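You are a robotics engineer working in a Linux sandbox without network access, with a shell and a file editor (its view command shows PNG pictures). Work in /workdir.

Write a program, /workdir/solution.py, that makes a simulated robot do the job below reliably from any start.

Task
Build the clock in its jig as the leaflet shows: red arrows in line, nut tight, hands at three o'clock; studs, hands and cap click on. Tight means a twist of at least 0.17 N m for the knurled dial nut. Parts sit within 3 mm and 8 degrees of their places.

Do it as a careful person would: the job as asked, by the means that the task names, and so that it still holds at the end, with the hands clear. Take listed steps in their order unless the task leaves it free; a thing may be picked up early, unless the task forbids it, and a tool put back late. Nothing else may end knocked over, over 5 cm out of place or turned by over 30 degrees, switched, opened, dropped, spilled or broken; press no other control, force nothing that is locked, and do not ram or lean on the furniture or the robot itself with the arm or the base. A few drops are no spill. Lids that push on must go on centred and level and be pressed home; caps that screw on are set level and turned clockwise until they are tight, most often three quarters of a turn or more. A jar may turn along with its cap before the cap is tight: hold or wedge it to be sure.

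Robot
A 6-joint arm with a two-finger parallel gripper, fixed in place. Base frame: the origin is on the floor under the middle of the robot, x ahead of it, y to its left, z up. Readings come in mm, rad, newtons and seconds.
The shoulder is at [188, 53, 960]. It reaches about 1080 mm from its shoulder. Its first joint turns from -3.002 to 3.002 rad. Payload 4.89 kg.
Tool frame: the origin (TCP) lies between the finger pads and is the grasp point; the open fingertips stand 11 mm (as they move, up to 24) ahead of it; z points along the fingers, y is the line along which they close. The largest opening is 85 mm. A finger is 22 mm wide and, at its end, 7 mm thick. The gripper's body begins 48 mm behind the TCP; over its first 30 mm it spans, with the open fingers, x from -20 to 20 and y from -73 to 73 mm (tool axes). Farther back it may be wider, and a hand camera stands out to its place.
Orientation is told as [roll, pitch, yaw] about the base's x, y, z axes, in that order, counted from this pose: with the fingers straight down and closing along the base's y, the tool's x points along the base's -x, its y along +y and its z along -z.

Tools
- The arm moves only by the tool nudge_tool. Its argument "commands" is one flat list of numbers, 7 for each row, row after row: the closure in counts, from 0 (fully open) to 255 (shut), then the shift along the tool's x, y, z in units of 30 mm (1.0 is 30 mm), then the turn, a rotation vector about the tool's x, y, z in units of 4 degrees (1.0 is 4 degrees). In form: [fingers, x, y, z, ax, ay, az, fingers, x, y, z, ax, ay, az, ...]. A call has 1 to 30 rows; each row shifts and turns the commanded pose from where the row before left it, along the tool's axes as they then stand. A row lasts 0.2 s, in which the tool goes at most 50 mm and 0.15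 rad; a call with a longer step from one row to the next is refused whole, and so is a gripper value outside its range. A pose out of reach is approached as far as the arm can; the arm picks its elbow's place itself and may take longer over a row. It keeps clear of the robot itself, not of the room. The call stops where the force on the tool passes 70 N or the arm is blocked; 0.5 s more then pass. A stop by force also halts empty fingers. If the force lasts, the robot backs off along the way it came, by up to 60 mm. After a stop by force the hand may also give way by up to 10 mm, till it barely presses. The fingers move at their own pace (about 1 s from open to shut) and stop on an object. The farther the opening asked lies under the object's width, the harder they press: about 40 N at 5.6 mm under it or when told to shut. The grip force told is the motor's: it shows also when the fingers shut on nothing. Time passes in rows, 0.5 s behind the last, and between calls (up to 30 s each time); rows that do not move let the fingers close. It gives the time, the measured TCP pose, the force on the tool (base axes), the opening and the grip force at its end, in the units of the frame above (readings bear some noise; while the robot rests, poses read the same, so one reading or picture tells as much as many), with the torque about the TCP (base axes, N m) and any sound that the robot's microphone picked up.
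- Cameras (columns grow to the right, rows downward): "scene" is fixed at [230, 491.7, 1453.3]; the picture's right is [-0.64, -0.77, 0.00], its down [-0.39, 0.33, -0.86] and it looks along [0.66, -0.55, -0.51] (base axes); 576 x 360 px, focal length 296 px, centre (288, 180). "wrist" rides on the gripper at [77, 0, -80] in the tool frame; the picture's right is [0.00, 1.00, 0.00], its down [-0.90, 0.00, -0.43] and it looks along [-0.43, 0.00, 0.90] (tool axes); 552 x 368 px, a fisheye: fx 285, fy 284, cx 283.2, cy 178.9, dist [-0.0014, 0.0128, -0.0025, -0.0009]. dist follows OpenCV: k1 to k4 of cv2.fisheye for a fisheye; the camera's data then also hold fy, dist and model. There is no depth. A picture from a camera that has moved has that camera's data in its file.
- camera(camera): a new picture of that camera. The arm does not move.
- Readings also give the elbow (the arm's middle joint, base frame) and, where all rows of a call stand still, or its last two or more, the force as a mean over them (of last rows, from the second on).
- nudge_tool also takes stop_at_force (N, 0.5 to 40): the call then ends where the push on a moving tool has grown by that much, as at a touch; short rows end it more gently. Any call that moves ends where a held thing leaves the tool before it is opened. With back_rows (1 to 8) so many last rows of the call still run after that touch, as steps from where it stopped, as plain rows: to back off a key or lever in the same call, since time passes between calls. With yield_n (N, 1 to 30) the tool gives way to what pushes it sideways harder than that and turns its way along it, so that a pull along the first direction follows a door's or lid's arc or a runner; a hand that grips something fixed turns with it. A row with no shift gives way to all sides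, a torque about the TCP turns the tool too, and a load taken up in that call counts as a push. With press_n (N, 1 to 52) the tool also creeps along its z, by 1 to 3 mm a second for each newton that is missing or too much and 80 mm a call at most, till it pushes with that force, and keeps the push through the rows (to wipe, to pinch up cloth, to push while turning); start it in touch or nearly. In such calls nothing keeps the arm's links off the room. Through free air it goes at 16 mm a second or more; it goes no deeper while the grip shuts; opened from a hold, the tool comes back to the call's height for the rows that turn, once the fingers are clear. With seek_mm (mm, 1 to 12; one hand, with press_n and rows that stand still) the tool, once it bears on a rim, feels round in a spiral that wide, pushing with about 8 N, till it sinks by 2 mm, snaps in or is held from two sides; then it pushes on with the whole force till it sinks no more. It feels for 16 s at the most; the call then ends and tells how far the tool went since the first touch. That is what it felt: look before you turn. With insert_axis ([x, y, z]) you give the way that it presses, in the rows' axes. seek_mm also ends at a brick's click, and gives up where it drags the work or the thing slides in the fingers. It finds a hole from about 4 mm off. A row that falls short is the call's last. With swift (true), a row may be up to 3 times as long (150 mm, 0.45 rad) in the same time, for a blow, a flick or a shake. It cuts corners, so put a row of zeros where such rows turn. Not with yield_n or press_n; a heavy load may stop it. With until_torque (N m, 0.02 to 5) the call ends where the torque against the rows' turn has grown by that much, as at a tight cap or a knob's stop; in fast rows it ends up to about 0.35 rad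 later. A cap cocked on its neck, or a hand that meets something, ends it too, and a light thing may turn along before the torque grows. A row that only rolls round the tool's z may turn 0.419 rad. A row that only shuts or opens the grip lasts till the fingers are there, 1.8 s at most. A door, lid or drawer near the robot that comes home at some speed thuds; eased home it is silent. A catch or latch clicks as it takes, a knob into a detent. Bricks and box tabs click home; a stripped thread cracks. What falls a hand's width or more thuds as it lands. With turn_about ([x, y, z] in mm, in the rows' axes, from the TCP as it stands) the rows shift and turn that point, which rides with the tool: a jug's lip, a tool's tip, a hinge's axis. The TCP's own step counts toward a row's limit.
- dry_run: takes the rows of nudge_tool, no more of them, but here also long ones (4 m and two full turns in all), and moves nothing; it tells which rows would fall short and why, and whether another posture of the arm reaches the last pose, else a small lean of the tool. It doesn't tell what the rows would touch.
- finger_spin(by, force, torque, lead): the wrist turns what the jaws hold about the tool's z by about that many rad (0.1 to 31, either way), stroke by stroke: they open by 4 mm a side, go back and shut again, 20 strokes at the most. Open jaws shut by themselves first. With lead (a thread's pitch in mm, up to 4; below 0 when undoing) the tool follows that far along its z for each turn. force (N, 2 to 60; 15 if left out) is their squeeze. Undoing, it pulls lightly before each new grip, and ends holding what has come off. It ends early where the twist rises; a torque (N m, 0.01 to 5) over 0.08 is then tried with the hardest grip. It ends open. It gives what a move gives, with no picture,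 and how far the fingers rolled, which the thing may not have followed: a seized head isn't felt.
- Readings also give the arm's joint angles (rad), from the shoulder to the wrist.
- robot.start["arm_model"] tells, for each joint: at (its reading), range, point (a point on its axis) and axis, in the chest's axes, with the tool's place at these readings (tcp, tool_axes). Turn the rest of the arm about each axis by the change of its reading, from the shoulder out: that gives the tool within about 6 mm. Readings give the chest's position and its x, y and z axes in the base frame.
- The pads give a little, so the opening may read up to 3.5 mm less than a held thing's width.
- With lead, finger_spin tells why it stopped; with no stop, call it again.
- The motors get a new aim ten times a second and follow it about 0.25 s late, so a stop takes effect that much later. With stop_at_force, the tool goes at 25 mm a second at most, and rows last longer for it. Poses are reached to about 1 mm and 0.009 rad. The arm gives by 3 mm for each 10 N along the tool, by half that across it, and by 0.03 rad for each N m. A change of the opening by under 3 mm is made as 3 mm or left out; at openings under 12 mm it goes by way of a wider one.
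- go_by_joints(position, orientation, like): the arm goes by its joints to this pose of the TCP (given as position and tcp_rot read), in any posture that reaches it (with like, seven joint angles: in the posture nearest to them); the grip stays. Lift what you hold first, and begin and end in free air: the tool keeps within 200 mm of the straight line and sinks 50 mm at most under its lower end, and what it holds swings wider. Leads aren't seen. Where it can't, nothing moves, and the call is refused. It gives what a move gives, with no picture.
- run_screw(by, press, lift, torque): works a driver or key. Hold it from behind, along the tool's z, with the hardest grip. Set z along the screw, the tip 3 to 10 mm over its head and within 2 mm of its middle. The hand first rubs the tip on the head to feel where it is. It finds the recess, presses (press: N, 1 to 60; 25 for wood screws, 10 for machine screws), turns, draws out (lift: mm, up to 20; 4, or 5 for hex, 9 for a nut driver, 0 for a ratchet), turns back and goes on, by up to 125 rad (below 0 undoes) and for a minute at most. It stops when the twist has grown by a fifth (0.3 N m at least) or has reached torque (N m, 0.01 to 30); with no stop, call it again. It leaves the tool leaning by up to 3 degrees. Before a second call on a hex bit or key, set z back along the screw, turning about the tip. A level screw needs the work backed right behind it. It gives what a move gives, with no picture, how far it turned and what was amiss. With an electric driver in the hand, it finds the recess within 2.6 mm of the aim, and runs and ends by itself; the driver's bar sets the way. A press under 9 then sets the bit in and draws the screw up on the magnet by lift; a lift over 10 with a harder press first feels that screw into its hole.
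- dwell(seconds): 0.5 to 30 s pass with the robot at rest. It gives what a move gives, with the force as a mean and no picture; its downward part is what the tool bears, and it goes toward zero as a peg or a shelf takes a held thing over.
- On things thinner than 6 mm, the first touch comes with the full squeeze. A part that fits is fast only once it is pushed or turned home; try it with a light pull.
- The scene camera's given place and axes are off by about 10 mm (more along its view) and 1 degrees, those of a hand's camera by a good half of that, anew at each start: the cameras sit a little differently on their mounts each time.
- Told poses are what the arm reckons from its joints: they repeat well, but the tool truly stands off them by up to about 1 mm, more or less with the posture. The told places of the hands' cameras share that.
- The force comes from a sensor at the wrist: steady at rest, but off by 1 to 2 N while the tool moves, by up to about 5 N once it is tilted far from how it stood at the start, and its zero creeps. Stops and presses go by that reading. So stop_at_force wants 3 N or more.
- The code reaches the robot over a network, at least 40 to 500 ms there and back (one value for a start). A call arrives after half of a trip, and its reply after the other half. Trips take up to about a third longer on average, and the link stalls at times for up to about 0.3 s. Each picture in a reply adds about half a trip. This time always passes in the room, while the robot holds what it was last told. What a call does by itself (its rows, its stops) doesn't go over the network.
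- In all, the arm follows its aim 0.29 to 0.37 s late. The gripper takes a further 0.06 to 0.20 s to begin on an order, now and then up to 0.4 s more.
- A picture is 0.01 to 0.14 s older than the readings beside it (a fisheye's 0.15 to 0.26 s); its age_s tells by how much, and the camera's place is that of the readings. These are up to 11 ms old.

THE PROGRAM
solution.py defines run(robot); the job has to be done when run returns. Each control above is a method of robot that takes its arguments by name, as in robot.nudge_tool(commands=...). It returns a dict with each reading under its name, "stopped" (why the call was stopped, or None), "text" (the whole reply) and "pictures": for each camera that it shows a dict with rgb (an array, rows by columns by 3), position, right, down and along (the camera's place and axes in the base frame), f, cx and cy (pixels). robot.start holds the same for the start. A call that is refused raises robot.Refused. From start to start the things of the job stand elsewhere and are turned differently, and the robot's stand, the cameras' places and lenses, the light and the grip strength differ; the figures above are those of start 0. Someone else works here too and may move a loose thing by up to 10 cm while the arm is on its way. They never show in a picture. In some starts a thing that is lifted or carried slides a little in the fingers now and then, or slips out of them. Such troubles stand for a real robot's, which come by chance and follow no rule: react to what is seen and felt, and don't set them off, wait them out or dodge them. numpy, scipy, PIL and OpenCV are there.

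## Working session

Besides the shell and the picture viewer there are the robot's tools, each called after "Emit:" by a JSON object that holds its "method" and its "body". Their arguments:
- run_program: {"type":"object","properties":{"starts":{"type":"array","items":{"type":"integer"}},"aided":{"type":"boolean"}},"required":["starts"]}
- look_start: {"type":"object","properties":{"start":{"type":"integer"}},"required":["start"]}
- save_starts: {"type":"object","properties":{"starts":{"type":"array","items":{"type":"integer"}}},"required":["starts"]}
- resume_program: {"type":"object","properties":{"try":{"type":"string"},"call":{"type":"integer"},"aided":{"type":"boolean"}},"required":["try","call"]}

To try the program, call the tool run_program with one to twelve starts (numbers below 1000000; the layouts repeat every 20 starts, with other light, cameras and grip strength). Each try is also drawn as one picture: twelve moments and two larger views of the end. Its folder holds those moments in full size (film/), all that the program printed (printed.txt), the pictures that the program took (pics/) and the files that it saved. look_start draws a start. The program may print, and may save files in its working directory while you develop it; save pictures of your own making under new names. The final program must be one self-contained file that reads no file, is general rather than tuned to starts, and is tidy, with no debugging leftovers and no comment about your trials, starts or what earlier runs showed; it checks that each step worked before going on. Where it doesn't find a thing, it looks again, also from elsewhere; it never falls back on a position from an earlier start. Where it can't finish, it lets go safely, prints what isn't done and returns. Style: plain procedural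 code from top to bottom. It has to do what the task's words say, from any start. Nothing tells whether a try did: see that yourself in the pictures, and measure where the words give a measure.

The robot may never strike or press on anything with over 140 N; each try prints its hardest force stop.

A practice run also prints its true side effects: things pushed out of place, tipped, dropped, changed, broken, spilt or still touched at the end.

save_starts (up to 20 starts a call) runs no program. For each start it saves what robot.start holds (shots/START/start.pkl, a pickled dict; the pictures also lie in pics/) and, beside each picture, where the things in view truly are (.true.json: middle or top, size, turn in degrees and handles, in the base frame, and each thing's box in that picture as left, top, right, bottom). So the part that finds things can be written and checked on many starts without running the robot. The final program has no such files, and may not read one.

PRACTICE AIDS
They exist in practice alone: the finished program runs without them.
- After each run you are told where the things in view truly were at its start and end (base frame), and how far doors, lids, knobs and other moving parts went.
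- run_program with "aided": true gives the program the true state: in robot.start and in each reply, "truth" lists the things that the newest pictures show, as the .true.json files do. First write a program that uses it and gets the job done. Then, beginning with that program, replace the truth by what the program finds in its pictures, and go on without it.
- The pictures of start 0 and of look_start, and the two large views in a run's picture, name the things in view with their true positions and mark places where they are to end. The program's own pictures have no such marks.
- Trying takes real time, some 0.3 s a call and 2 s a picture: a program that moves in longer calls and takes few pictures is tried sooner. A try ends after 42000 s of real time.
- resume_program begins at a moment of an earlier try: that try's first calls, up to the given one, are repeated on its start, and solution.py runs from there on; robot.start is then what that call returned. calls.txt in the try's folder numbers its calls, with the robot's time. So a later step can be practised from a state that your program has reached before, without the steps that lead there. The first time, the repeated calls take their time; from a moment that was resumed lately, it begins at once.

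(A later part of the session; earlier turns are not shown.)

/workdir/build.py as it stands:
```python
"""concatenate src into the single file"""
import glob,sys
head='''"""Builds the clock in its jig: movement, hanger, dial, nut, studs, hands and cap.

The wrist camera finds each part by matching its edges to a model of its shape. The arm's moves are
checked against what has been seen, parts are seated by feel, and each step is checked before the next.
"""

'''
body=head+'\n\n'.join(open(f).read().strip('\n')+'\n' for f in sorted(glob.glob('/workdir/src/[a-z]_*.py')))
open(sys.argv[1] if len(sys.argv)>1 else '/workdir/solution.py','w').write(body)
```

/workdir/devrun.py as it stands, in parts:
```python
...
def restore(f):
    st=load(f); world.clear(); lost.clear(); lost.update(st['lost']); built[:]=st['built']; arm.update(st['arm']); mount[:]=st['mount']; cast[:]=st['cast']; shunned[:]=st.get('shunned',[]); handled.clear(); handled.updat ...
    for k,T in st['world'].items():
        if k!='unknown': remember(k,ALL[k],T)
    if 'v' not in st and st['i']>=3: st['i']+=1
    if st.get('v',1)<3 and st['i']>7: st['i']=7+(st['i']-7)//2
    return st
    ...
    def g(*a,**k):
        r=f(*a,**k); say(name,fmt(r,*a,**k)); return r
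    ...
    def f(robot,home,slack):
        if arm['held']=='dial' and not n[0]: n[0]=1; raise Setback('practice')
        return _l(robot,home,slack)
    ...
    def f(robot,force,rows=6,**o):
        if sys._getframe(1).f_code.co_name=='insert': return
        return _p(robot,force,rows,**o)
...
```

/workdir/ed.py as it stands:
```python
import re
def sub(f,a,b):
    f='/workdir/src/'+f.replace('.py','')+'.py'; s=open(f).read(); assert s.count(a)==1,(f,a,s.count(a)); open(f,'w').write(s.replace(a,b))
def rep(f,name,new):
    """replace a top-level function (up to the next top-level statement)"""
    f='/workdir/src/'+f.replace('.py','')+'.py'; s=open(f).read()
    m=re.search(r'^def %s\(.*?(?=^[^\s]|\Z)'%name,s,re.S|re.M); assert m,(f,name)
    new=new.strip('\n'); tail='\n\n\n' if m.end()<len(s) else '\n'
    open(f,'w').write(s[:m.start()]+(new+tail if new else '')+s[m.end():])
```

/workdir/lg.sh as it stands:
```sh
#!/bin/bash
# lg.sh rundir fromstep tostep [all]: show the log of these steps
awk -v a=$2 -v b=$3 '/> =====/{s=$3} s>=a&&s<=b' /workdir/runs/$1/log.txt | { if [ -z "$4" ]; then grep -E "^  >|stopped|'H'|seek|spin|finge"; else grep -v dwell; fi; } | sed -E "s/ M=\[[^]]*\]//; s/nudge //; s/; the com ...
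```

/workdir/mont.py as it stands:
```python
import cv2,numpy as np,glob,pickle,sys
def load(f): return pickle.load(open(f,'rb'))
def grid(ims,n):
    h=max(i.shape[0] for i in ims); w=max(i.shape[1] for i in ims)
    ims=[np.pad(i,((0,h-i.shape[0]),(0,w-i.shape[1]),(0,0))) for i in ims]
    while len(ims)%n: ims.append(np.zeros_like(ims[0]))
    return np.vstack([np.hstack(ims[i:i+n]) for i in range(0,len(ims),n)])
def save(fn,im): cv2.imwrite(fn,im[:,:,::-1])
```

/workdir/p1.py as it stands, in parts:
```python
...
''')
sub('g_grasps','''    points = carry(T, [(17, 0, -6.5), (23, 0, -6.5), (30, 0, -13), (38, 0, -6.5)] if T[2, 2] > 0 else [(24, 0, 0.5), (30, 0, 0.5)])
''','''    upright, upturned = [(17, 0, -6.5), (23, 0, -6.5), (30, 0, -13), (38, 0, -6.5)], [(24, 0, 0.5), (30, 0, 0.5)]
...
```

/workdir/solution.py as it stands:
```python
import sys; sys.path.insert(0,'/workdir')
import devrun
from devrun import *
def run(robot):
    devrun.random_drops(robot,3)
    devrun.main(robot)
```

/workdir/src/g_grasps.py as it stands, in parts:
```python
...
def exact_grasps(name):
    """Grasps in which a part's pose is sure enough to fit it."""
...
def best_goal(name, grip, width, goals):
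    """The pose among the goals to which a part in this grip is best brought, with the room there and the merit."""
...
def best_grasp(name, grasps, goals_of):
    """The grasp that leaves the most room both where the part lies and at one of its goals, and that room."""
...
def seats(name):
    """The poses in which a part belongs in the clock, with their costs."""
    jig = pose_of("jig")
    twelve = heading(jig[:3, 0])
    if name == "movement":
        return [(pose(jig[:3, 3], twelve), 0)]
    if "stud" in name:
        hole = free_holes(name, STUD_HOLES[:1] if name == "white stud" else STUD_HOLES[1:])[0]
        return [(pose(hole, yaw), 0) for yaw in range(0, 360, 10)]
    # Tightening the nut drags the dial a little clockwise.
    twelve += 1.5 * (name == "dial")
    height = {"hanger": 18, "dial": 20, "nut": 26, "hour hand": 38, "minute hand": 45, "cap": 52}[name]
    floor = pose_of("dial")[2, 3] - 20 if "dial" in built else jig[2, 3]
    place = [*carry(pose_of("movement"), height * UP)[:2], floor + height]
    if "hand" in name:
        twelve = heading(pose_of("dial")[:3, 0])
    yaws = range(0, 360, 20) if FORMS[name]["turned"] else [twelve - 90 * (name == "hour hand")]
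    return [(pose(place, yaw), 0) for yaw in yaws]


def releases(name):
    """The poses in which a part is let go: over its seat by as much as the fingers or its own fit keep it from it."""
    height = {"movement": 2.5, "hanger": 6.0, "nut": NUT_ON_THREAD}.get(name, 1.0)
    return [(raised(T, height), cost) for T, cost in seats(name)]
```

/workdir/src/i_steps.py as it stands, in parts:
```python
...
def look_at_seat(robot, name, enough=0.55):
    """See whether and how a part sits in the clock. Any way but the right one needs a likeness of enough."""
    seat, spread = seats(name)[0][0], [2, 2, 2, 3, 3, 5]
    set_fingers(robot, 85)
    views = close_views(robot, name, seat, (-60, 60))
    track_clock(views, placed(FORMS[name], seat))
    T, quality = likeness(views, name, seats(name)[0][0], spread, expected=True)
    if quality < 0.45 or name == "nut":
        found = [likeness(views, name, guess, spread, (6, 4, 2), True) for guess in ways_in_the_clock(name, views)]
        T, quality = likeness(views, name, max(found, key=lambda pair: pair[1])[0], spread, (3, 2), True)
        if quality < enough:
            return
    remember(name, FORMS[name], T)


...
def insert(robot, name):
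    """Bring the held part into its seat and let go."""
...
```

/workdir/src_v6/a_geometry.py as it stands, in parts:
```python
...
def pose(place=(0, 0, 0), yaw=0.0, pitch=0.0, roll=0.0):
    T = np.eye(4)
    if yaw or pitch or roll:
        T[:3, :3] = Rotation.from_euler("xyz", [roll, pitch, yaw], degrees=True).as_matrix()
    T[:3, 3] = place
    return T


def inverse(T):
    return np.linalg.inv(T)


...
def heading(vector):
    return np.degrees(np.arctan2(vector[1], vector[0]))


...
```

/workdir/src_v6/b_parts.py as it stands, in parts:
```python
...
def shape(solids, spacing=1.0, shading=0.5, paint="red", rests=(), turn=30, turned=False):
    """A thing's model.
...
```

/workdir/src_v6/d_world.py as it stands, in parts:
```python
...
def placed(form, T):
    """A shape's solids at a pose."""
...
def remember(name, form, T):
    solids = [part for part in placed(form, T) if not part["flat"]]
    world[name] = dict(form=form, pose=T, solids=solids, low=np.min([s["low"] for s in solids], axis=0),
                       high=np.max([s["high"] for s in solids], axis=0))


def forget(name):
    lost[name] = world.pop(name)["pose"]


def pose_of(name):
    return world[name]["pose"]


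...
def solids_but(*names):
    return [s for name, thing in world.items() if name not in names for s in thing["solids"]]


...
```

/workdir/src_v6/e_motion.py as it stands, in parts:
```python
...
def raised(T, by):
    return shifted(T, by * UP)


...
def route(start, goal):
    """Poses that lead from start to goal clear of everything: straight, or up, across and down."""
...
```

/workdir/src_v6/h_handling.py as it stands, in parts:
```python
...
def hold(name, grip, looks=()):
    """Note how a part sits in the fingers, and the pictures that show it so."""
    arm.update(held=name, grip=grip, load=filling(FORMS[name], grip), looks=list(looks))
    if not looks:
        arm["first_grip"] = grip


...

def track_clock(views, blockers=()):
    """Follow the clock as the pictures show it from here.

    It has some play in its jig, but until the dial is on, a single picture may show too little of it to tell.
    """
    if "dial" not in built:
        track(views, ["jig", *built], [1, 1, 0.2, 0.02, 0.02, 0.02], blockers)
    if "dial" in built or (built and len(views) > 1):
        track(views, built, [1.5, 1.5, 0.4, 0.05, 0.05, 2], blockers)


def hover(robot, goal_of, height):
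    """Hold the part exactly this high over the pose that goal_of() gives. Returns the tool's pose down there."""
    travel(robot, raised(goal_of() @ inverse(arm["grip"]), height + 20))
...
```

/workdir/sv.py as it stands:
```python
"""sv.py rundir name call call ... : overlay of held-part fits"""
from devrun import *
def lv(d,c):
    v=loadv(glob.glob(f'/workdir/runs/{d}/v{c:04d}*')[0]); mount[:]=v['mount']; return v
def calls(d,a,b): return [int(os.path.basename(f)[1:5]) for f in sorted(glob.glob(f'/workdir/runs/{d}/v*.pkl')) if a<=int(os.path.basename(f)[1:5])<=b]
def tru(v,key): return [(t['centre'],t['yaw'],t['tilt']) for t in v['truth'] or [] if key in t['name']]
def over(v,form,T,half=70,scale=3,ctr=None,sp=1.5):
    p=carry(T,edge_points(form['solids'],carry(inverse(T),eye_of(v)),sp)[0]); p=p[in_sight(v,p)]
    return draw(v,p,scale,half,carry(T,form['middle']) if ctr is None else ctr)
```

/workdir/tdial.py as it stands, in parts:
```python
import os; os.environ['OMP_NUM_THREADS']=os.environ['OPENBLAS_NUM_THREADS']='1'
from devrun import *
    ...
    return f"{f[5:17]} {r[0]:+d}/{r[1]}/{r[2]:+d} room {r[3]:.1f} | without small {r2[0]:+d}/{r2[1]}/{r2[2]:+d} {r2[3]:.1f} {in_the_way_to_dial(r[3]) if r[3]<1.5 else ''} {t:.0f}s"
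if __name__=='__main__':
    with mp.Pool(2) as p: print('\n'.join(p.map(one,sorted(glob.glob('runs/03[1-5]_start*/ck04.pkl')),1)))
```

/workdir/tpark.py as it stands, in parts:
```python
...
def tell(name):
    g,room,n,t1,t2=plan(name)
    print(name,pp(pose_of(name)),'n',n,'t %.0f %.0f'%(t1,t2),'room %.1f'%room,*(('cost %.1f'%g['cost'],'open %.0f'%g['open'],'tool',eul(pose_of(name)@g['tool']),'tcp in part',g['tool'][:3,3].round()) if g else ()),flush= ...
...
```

View /workdir/m1.png

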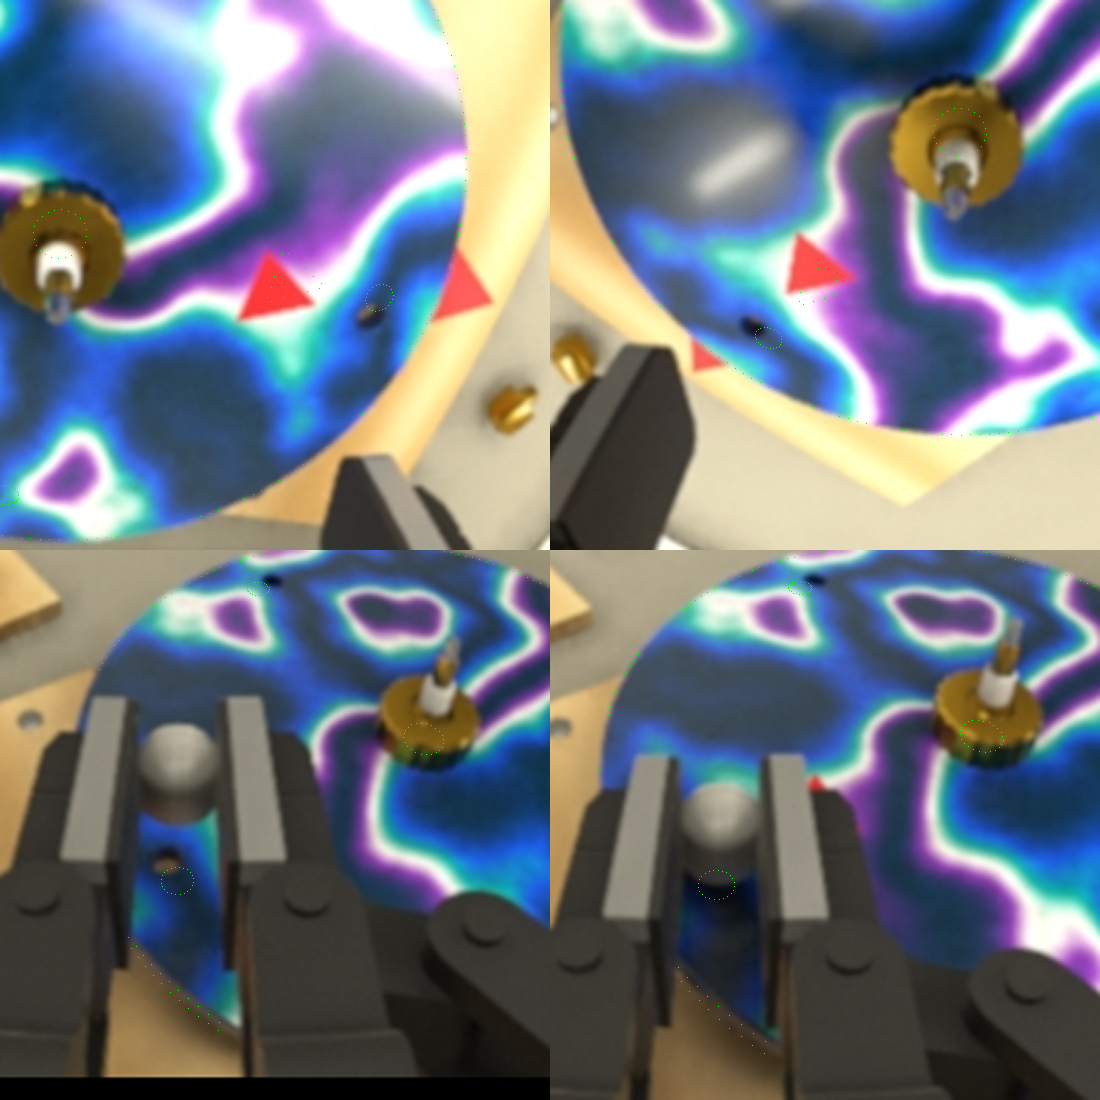

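```bash
cd /workdir && cat > /tmp/e3.py <<'EOF'
import sys; sys.path.insert(0,'/workdir')
from ed import *
rep('h_handling','track','''
def track(views, names, spread, blockers, turns=(0,)):
    """Shift these things, as one, to where the pictures show them. They may have turned by about one of the turns."""
    frame = pose_of(names[0])
    parts = [part for name in names for part in placed(world[name]["form"], inverse(frame) @ pose_of(name))]
    blockers = [*blockers, *solids_but("room", *names)]
    found = [fit(views, shape(parts, 1.2, 0.4), frame @ pose(yaw=turn), spread, (5, 3, 2, 2), blockers)
             for turn in turns]
    T, quality, _ = max(found, key=lambda result: result[1])
    if quality > 0.3:
        for name in names:
            remember(name, world[name]["form"], T @ inverse(frame) @ pose_of(name))
    return quality
''')
rep('h_handling','track_clock','''
def track_clock(views, blockers=()):
    """Follow the clock as the pictures show it from here.

    It has some play in its jig, but until the dial is on, a single picture may show too little of it to tell.
    The dial turns along with the nut, by more than its edges can be followed.
    """
    if "dial" not in built:
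        track(views, ["jig", *built], [1, 1, 0.2, 0.02, 0.02, 0.02], blockers)
    if "dial" in built or (built and len(views) > 1):
        turns = range(-10, 11, 2) if "dial" in built and len(views) > 1 else [0]
        track(views, built, [1.5, 1.5, 0.4, 0.05, 0.05, 2], blockers, turns)
''')
sub('g_grasps','''    twelve += 1.5 * (name == "dial")''','''    twelve += 2.3 * (name == "dial" and "nut" not in built)''')
EOF
python3 /tmp/e3.py; cat > ttrack.py <<'EOF'
import os; os.environ['OMP_NUM_THREADS']=os.environ['OPENBLAS_NUM_THREADS']='1'
from sv import *
import lib
import multiprocessing as mp
def one(f):
    d=f.split('/')[1]
    st7=load(f); restore(f.replace('ck07','ck06'))
    if 'dial' not in built: return d+' no'
    cs=calls(d,0,st7['n'])[-2:]; vs=[lv(d,c) for c in cs]
    a=heading(pose_of('dial')[:3,0]); old=heading(st7['world']['dial'][:3,0]); t=time.time()
    b=placed(NUT,seats('nut')[0][0]); qs=[]
    q=lib.track(vs,built,[1.5,1.5,.4,.05,.05,2],b,range(-10,11,2)); t=time.time()-t
    tr=tru(vs[0],'poured')
    return f"{d} before {a:.1f} old {old:.1f} new {heading(pose_of('dial')[:3,0]):.1f} q {q:.2f} true {tr[0][1]+90 if tr else None} {t:.0f}s"
if __name__=='__main__':
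    with mp.Pool(2) as p: print('\n'.join(p.map(one,sorted(glob.glob('runs/03[1-5]_start*/ck07.pkl')+glob.glob('runs/04*_start*/ck07.pkl')),1)))
EOF
timeout 570 python3 ttrack.py; grep -B4 -A3 "DROP brass stud C" runs/041_start306/log.txt | cut -c1-160
```

```text
031_start200 before 2.4 old 1.7 new 1.7 q 0.71 true None 1s
031_start201 before 1.4 old 0.5 new 0.5 q 0.71 true None 1s
031_start202 before 0.9 old -0.2 new -0.2 q 0.72 true None 1s
031_start204 before 0.2 old 0.1 new 0.1 q 0.74 true None 1s
031_start205 before 1.6 old 0.3 new 0.3 q 0.75 true None 1s
031_start208 before 0.4 old 0.1 new 0.0 q 0.75 true None 1s
032_start209 before 1.7 old 1.1 new 1.1 q 0.68 true 1.0 1s
032_start210 before 1.5 old 0.4 new 0.4 q 0.76 true 0.0 1s
032_start211 before 1.1 old -0.2 new -0.2 q 0.66 true 0.0 2s
032_start212 before 1.8 old 0.5 new 0.5 q 0.74 true 1.0 1s
032_start214 before 1.9 old 2.2 new 2.2 q 0.70 true 2.0 1s
032_start216 before 0.7 old -1.3 new -1.3 q 0.72 true -1.0 2s
034_start230 before 2.2 old 1.4 new 1.3 q 0.68 true 1.0 1s
034_start234 before 1.1 old 1.0 new 1.0 q 0.76 true 1.0 1s
034_start235 before 2.8 old 2.9 new 2.9 q 0.77 true 3.0 1s
034_start237 before 2.6 old 0.1 new 0.1 q 0.73 true 0.0 1s
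034_start238 before 1.7 old 1.1 new 1.1 q 0.75 true 1.0 1s
034_start239 before 0.8 old -1.3 new -1.3 q 0.72 true -1.0 1s
035_start250 before 2.3 old -0.5 new -0.5 q 0.72 true -1.0 1s
035_start251 before 1.3 old -0.1 new -0.1 q 0.71 true 0.0 1s
035_start253 before 0.9 old 0.6 new 0.6 q 0.76 true 1.0 1s
035_start254 before 1.3 old 0.4 new 0.3 q 0.70 true 0.0 1s
035_start257 before 3.0 old 0.8 new 0.7 q 0.66 true 1.0 1s
035_start259 before 1.3 old 0.4 new 0.4 q 0.73 true 0.0 2s
040_start265 before 0.3 old 0.5 new 0.5 q 0.72 true 0.0 1s
040_start281 before 2.1 old 1.4 new 1.3 q 0.74 true 1.0 2s
040_start287 before 1.2 old -0.5 new -0.5 q 0.74 true 0.0 1s
040_start288 before 1.1 old -1.8 new -1.8 q 0.71 true -2.0 1s
040_start289 before 1.0 old 1.0 new 0.9 q 0.71 true 1.0 1s
040_start290 before 0.8 old -1.3 new -1.4 q 0.71 true -1.0 1s
041_start300 before 1.8 old 0.6 new 0.6 q 0.74 true 1.0 2s
041_start301 before 2.1 old 1.3 new 1.3 q 0.73 true 1.0 1s
041_start302 before 1.5 old -1.3 new -1.3 q 0.69 true -1.0 2s
041_start303 before 2.4 old 1.5 new 1.5 q 0.60 true 2.0 1s
041_start305 before 2.9 old 1.3 new 1.3 q 0.75 true 1.0 1s
041_start306 before -1.6 old -0.3 new -0.3 q 0.71 true 0.0 1s
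041_start307 before 1.1 old -1.2 new -1.2 q 0.74 true -1.0 1s
041_start308 before 1.9 old 1.4 new 1.4 q 0.72 true 1.0 1s
041_start312 before 1.8 old 1.8 new -2.4 q 0.72 true -2.0 2s
041_start319 before 1.1 old -0.6 new -0.6 q 0.74 true -1.0 1s
#786 1852.4 nudge {'rows': 5} p=[727.2, -300.8, 812.0] F=[0.4, 0.2, -0.5] M=[-0.04, 0.08, -0.03] w=13.6/40.7 
#787 1853.6 dwell  p=[727.3, -300.9, 812.0] F=[0.41, 0.05, -0.56] M=[-0.02, 0.07, -0.03] w=13.6/40.9 
  > check_grip brass stud C q=1 [-11.23   0.51  20.66] [-180.  -82.    0.]
#789 1857.0 nudge {'rows': 9} p=[603.3, -159.6, 873.7] F=[0.8, -0.7, 0.0] M=[0.12, 0.11, -0.01] w=13.6/41.0 
  > DROP brass stud C [ 613.25 -165.7   853.28] [  4.4  83.2 151.2]
#790 1858.6 nudge {'rows': 2, 'H': 'thud, thud, thud'} p=[603.4, -159.6, 873.6] F=[0.8, -0.76, 0.06] M=[0.1, 0.15, -0.02] w=23.6/0.0 ['heard: thud, thud, thud']
#791 1860.3 nudge {'rows': 2} p=[603.4, -159.6, 873.6] F=[0.78, -0.75, 0.03] M=[0.12, 0.11, -0.01] w=0.0/29.2 
  > RECOVER 791
```

```bash
cd /workdir && cat > troute.py <<'EOF'
import os; os.environ['OMP_NUM_THREADS']=os.environ['OPENBLAS_NUM_THREADS']='1'
from devrun import *
import lib
import multiprocessing as mp
def one(d):
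    out=d[5:]+':'
    for i in (1,2,5,7,8,9,10,11,12,13):
        f=f'{d}/ck{i:02d}.pkl'
        if not os.path.exists(f): continue
        restore(f); n=lib.STEPS[i][1]
        if n not in world: continue
        goals=releases(n); g,room=best_grasp(n,exact_grasps(n),lambda g:goals)
        if g is None or room<1.5: out+=' park'; continue
        T=raised(pose_of(n)@g['tool'],45); forget(n); hold(n,g['grip']); arm['reply']=dict(arm['reply'],grip_width=g['width']); arm['aim']=T
        goal=best_goal(n,g['grip'],g['width'],goals)[0]
        h=12 if n=='movement' else 9 if 'stud' in n else SHAFT_TIP+4-goal[2,3]
        ps=route(T,raised(goal@inverse(g['grip']),h+20))
        if not ps: out+=' NONE'; continue
        P=np.array([(x@g['grip'])[:3,3] for x in [T]+ps]); edge=pose_of('jig')[0,3]-232
        out+=f" {P[:,2].max()-740:.0f}/{P[:,0].min()-edge:.0f}"+('*' if P[:,0].min()<min(P[0,0],P[-1,0])-15 else '')+f"({len(ps)})"
    return out
if __name__=='__main__':
    ds=[f'runs/041_start{s}' for s in (300,301,302,303,305,306,307,308,319)]+[f'runs/035_start{s}' for s in (250,251,253,254,257)]+['runs/040_start289','runs/031_start204','runs/034_start235','runs/032_start216','runs/034_start238','runs/032_start212']
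    with mp.Pool(2) as p: print('\n'.join(p.map(one,ds,1)))
EOF
timeout 570 python3 troute.py
```

```text
041_start300: 45/83(13) 90/103(39) 89/92(12) 89/165(39) 63/186(21) park 119/82*(40) 89/233(9) 89/233(12) 89/219(6)
041_start301: 45/232(17) 89/70(15) 89/57(12) 63/171(26) 63/234(20) 64/85(20) 119/150(34) 89/233(10) 89/234(13) 89/234(10)
041_start302: 45/87(18) 89/135(19) 89/70(12) 64/83(20) 64/231(20) park 119/235(32) 89/233(11) 89/233(13) 89/178(9)
041_start303: 45/133(24) 89/232(12) 89/169(8) 64/303(26) park 63/163(38) park 89/233(11) 89/233(14) 89/101(9)
041_start305: 45/232(27) 89/83(14) 89/69(12) 64/242(20) 64/234(30) 118/162(27) 89/97(26) 89/233(10) 89/195(12) 89/40(8)
041_start306: 46/232(7) park 89/75(7) 90/122(31) 64/80(19) 64/90(34) 119/63*(37)
041_start307: 45/176(19) 119/60*(27) 89/175(7) 64/247(23) 64/82(29) 64/158(24) park 89/233(11) 89/233(14) 89/39(14)
041_start308: 44/78(21) 89/132(14) 89/98(10) 63/198(29) 62/165(21) park 119/42(31) 89/233(12) 89/232(14) 89/231(7)
041_start319: 45/94(16) 89/111(33) 89/136(9) 64/302(27) 64/231(36) park 119/187(30) 89/233(11) 89/232(13) 89/133(7)
035_start250: 46/122(12) 89/233(11) 89/101(7) 64/98(24) 64/232(23) 65/89(26) park 89/232(10) 89/232(12) 89/178(9)
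035_start251: 44/128(27) 89/102(24) 89/192(10) 63/242(30) 62/124(20) 119/134*(51) 118/52(27) 89/232(9) 89/232(12) 89/129(7)
035_start253: 44/162(19) park 89/84(11) 118/88*(32) 63/87(20) 63/124(41) 117/60*(32) 89/233(10) 89/232(13) 89/71(14)
035_start254: 45/75(22) park 89/148(13) 64/85(21) 64/128(19) 64/162(28) 92/57(55) 89/231(10) 89/213(12) 89/231(9)
035_start257: 45/191(6) 89/190(24) 89/50(12) park 63/233(20) 63/64(17) 117/126(33) 89/232(10) 89/232(13) 89/38(15)
040_start289: 44/76(28) 119/48(17) 89/165(7) 63/107(44) park 63/112(20) 63/232(31) 89/233(9) 89/233(11) 89/177(10)
031_start204: 45/84(19) 89/159(22) 89/232(8) 64/302(23) 64/222(26) 64/162(19) 119/92(29) 89/233(11) 89/233(14) 89/136(9)
034_start235: 45/76(27) 89/79(11) 89/76(10) 88/129(37) 63/104(34) park 63/229(25) 89/233(9) 89/233(12) 89/117(8)
032_start216: 45/189(20) 89/91(17) 89/222(12) 64/89(24) 63/230(21) 63/76(21) 91/235(49) 89/232(11) 89/232(14) 89/93(12)
034_start238: 44/136(15) 89/232(14) 89/190(8) 63/120(39) 64/108(36) 64/163(38) 119/77(31) 89/232(10) 89/232(12) 89/232(7)
032_start212: 45/185(12) 119/78*(39) 89/51(10) park park 64/132(28) 64/233(21) 89/232(9) 89/233(11) 89/233(8)
```

```bash
cd /workdir && grep -E "^  >" runs/041_start308/log.txt | awk '/===== 11/{p=1} p' | grep -v "check_grip\|track\|descend\|seen_in" | cut -c5-130 | head -70
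```

```text
===== 11 click_on hour hand 1205
sits_right hour hand False [ 825.12 -345.03  755.41] [   1.5    1.5 -105.4]
best_grasp hour hand room 4.0 cost 0.0 exact True tool [   1.5    1.5 -105.4]
sight_again hour hand q=0.67 moved [ 0.17 -0.25 -0.  ] 0.1 -> [ 825.29 -345.29  755.41] [   1.5    1.5 -105.5]
DROP hour hand [711.17 -48.94 835.13] [  0.1  -0.2 -89.7]
RECOVER 595
look_at_seat hour hand none
recognise hour hand q=0.24 [714.57 -81.88 780.11] [-89.9  -0.  104.6]
recognise hour hand q=0.22 [714.99 -82.   780.15] [-89.9  -0.  104.3]
recognise hour hand q=0.00 [715.64 -85.59 779.22] [-90.  -0.  99.]
recognise hour hand q=0.18 [711.77 -83.28 779.97] [-180.     0.   101.4]
recognise hour hand q=0.00 [706.45 -45.95 777.15] [  90.1    0.2 -174.2]
recognise hour hand q=0.21 [714.62 -82.01 779.48] [-89.9   0.  106.4]
recognise hour hand q=0.21 [709.19 -83.75 778.53] [90.   0.  81.7]
recognise hour hand q=0.00 [706.44 -44.77 778.08] [  90.1    0.1 -177.8]
recognise hour hand q=0.26 [714.65 -81.41 779.72] [-89.9  -0.  104.4]
recognise hour hand q=0.24 [714.94 -81.8  780.26] [-90.   -0.  104.6]
recognise hour hand q=0.00 [715.25 -82.42 779.51] [-90.1  -0.   99.1]
look_at_seat hour hand [710.45 -49.42 790.53] [ -0.4   3.1 -91.5]
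sits_right hour hand False [710.45 -49.42 790.53] [ -0.4   3.1 -91.5]
best_grasp hour hand room 3.2 cost 0.0 exact True tool [ -0.4   3.1 -91.5]
sight_again hour hand q=0.43 moved [ 0.14 -0.37  0.01] 3.3 -> [710.59 -49.78 790.54] [ -0.5   3.1 -88.2]
hover err [ 0.6  -0.58  0.19] 0.2 tool [  0.1 -17.6 -88.6]
look_at_seat hour hand [709.46 -49.47 784.89] [  0.1  -1.6 -88.5]
sits_right hour hand True [709.46 -49.47 784.89] [  0.1  -1.6 -88.5]
===== 12 click_on minute hand 2633
sits_right minute hand False [ 781.78 -431.62  755.42] [ -0.8   0.8 -15.9]
best_grasp minute hand room 4.0 cost 0.0 exact True tool [ -0.8   0.8 -15.9]
sight_again minute hand q=0.70 moved [ 0.22 -0.27  0.01] 0.1 -> [ 782.   -431.89  755.43] [ -0.8   0.8 -15.8]
DROP minute hand [ 757.49 -304.28  814.22] [ -0.4   0.6 -10.1]
RECOVER 908
recognise minute hand q=0.72 [ 755.64 -302.31  742.58] [  0.4   1.5 -11.1]
sits_right minute hand False [ 755.64 -302.31  742.58] [  0.4   1.5 -11.1]
best_grasp minute hand room 3.7 cost 1.5 exact True tool [  0.5 -28.5 -11.3]
sight_again minute hand q=0.73 moved [0.6  0.17 0.04] 0.2 -> [ 756.24 -302.14  742.62] [  0.4   1.5 -11.3]
hover err [-0.61  0.15  0.32] 0.2 tool [ -0.  -29.4   0.6]
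look_at_seat minute hand [708.64 -49.65 791.81] [-1.3  0.6  0.4]
sits_right minute hand True [708.64 -49.65 791.81] [-1.3  0.6  0.4]
===== 13 click_on cap 2835
sits_right cap False [ 747.87 -187.32  739.23] [  0.  -0. -60.]
best_grasp cap room 4.0 cost 0.0 exact True tool [ -0.  -0. -20.]
sight_again cap q=0.76 moved [ 0.31 -0.   -0.05] 0.0 -> [ 748.18 -187.32  739.19] [  0.  -0. -60.]
DROP cap [ 732.12 -131.51  809.87] [ -0.2  -0.2 -60.1]
RECOVER 978
look_at_seat cap none
recognise cap q=0.66 [ 736.03 -145.9   751.07] [180.  -0.  90.]
sits_right cap False [ 736.03 -145.9   751.07] [180.  -0.  90.]
best_grasp cap room -1000.0 
best_grasp cap room 1.0 cost 13.3 exact False tool [ -0.  -45.   98.4]
sight_again cap q=0.54 moved [ 0.03 -0.76 -0.1 ] 0.0 -> [ 736.05 -146.66  750.97] [180.  -0.  90.]
recognise cap q=0.65 [ 655.75 -217.52  746.12] [  0.   90.  -69.1]
park cap
sits_right cap False [ 655.75 -217.52  746.12] [  0.   90.  -69.1]
best_grasp cap room -1000.0 
best_grasp cap room 4.0 cost 4.0 exact False tool [ -0.   -0.  110.9]
sight_again cap q=0.65 moved [-0.14 -0.21 -0.04] 0.2 -> [ 655.61 -217.74  746.08] [ -0.2  90.  -69.1]
recognise cap q=0.76 [ 660.65 -251.38  739.41] [-0.  0. 60.]
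park cap
sits_right cap False [ 660.65 -251.38  739.41] [-0.  0. 60.]
best_grasp cap room 4.0 cost 0.0 exact True tool [ -0.  -0. -40.]
sight_again cap q=0.76 moved [ 0.22  0.   -0.05] 0.0 -> [ 660.87 -251.38  739.36] [-0.  0. 60.]
hover err [-0.55  0.56  0.11] 0.4 tool [ -0.   0. -20.]
look_at_seat cap [709.39 -49.53 799.36] [-1.5 -0.6  0. ]
sits_right cap True [709.39 -49.53 799.36] [-1.5 -0.6  0. ]
===== 14 inspect clock 3043
sits_right dial True [709.04 -49.15 766.71] [0.  0.1 0.4]
sits_right nut True [709.26 -49.7  773.27] [-4.6 -1.7 -1.1]
sits_right white stud True [778.5  -48.39 774.21] [-0.1  2.1 -1.2]
sits_right brass stud A True [ 709.51 -118.94  773.66] [ 0.7 -0.2 -1. ]
sits_right brass stud B True [639.11 -49.66 773.97] [-0.2 -0.9 -0.7]
```

```bash
cd /workdir && ./lg.sh 041_start306 1 2 | grep -v "check_grip\|track\|seen_in" | grep -A8 "best_grasp hanger" | cut -c1-150 | head -50
```

```text
 > best_grasp hanger room 0.8 cost 1.3 exact True tool [-0.6 5.4 -84.]
 > best_grasp hanger room 3.4 cost 2.4 exact False tool [-0.7 -15. -68.7]
 > sight_again hanger q=0.76 moved [0.06 -0.3 -0.13] 0.2 -> [836.95 -365.64 752.91] [-0.7 -24.6 -83.4]
 > descend left -0.4
 > descend left 1.0
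 > recognise hanger q=0.69 [670.76 270.32 746.18] [0.2 -22.7 0.8]
 > park hanger
 > sits_right hanger False [670.76 270.32 746.18] [0.2 -22.7 0.8]
 > best_grasp hanger room 4.0 cost 0.4 exact True tool [0.1 -0.7 0.8]
 > sight_again hanger q=0.74 moved [-0.19 0.3 -0.06] 0.3 -> [670.57 270.62 746.12] [0.2 -22.8 1.1]
 > descend left 0.5
 > DROP hanger [762.32 -53.06 855.28] [0.3 -69.5 -0.3]
#329 730.5 {'rows': 2, 'H': 'thud'} p=[744.4, -53.7, 867.5] F=[0.47, 3.29, -1.42] w=34.0/0.1 ['heard: thud']
 > RECOVER 330
 > look_at_seat hanger none
 > recognise hanger q=0.30 [736.95 -133.95 749.45] [180. 0.2 -0.4]
 > recognise hanger q=0.39 [732.41 -144.91 759.72] [89.9 0.2 -89.2]
--
 > best_grasp hanger room 4.0 cost 3.0 exact True tool [0.2 -0.9 -39.5]
 > sight_again hanger q=0.64 moved [0.18 -0.01 -0.01] 0.2 -> [761.6 21.51 746.32] [0.2 -23. -39.8]
 > descend left 0.4
 > hover err [0.75 0.47 0.75] 0.2 tool [0.3 23.2 -1.1]
 > descend left 0.3
 > look_at_seat hanger [761.01 -150.17 767.9] [1.1 -0.6 -1.5]
 > sits_right hanger True [761.01 -150.17 767.9] [1.1 -0.6 -1.5]
```

```bash
cd /workdir && python3 build.py && wc -l solution.py && awk 'length>120' solution.py | head && python3 /tmp/unused.py; rm -rf src_v7; cp -r src src_v7; cp solution.py cand_v7.py; df -h /workdir | tail -1; free -m
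```

```text
2223 solution.py
unused top ['run']
hidden shadows {'cross'}
new_view shadows {'opening'}
gripper_solids shadows {'opening'}
fingertip shadows {'opening'}
trace_edges shadows {'shape'}
solve_robustly shadows {'hold'}
fit shadows {'shape'}
tour shadows {'attempt'}
take_stock shadows {'attempt'}
inspect unused {'name'}
survey unused {'name'}
check_table unused {'name'}
/dev/vda        252G   22G   60G  27% /
               total        used        free      shared  buff/cache   available
Mem:            3984         388         955          13        2900        3596
Swap:              0           0           0
```

```bash
cd /workdir; cat mk.sh; cat lg.sh
```

```text
#!/bin/bash
# mk.sh [rundir ck [until [extra python]]] : write the dev solution.py; ck is 05 or R123
if [ -z "$1" ]; then A=""; else A=",ck='/workdir/runs/$1/ck$2.pkl',until=${3:-99}"; python3 -c "
from mont import *
print('resume call',load('/workdir/runs/$1/ck$2.pkl')['n'])"; fi
printf "import sys; sys.path.insert(0,'/workdir')\nimport devrun\nfrom devrun import *\ndef run(robot):\n    ${4:-pass}\n    devrun.main(robot$A)\n" > /workdir/solution.py
#!/bin/bash
# lg.sh rundir fromstep tostep [all]: show the log of these steps
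awk -v a=$2 -v b=$3 '/> =====/{s=$3} s>=a&&s<=b' /workdir/runs/$1/log.txt | { if [ -z "$4" ]; then grep -E "^  >|stopped|'H'|seek|spin|finge"; else grep -v dwell; fi; } | sed -E "s/ M=\[[^]]*\]//; s/nudge //; s/; the commanded pose now lies[^\"]*//; s/'stop_at_force'/saf/; s/ +/ /g; s/\[ /[/g; s/ \]/]/g" | cut -c1-220
```

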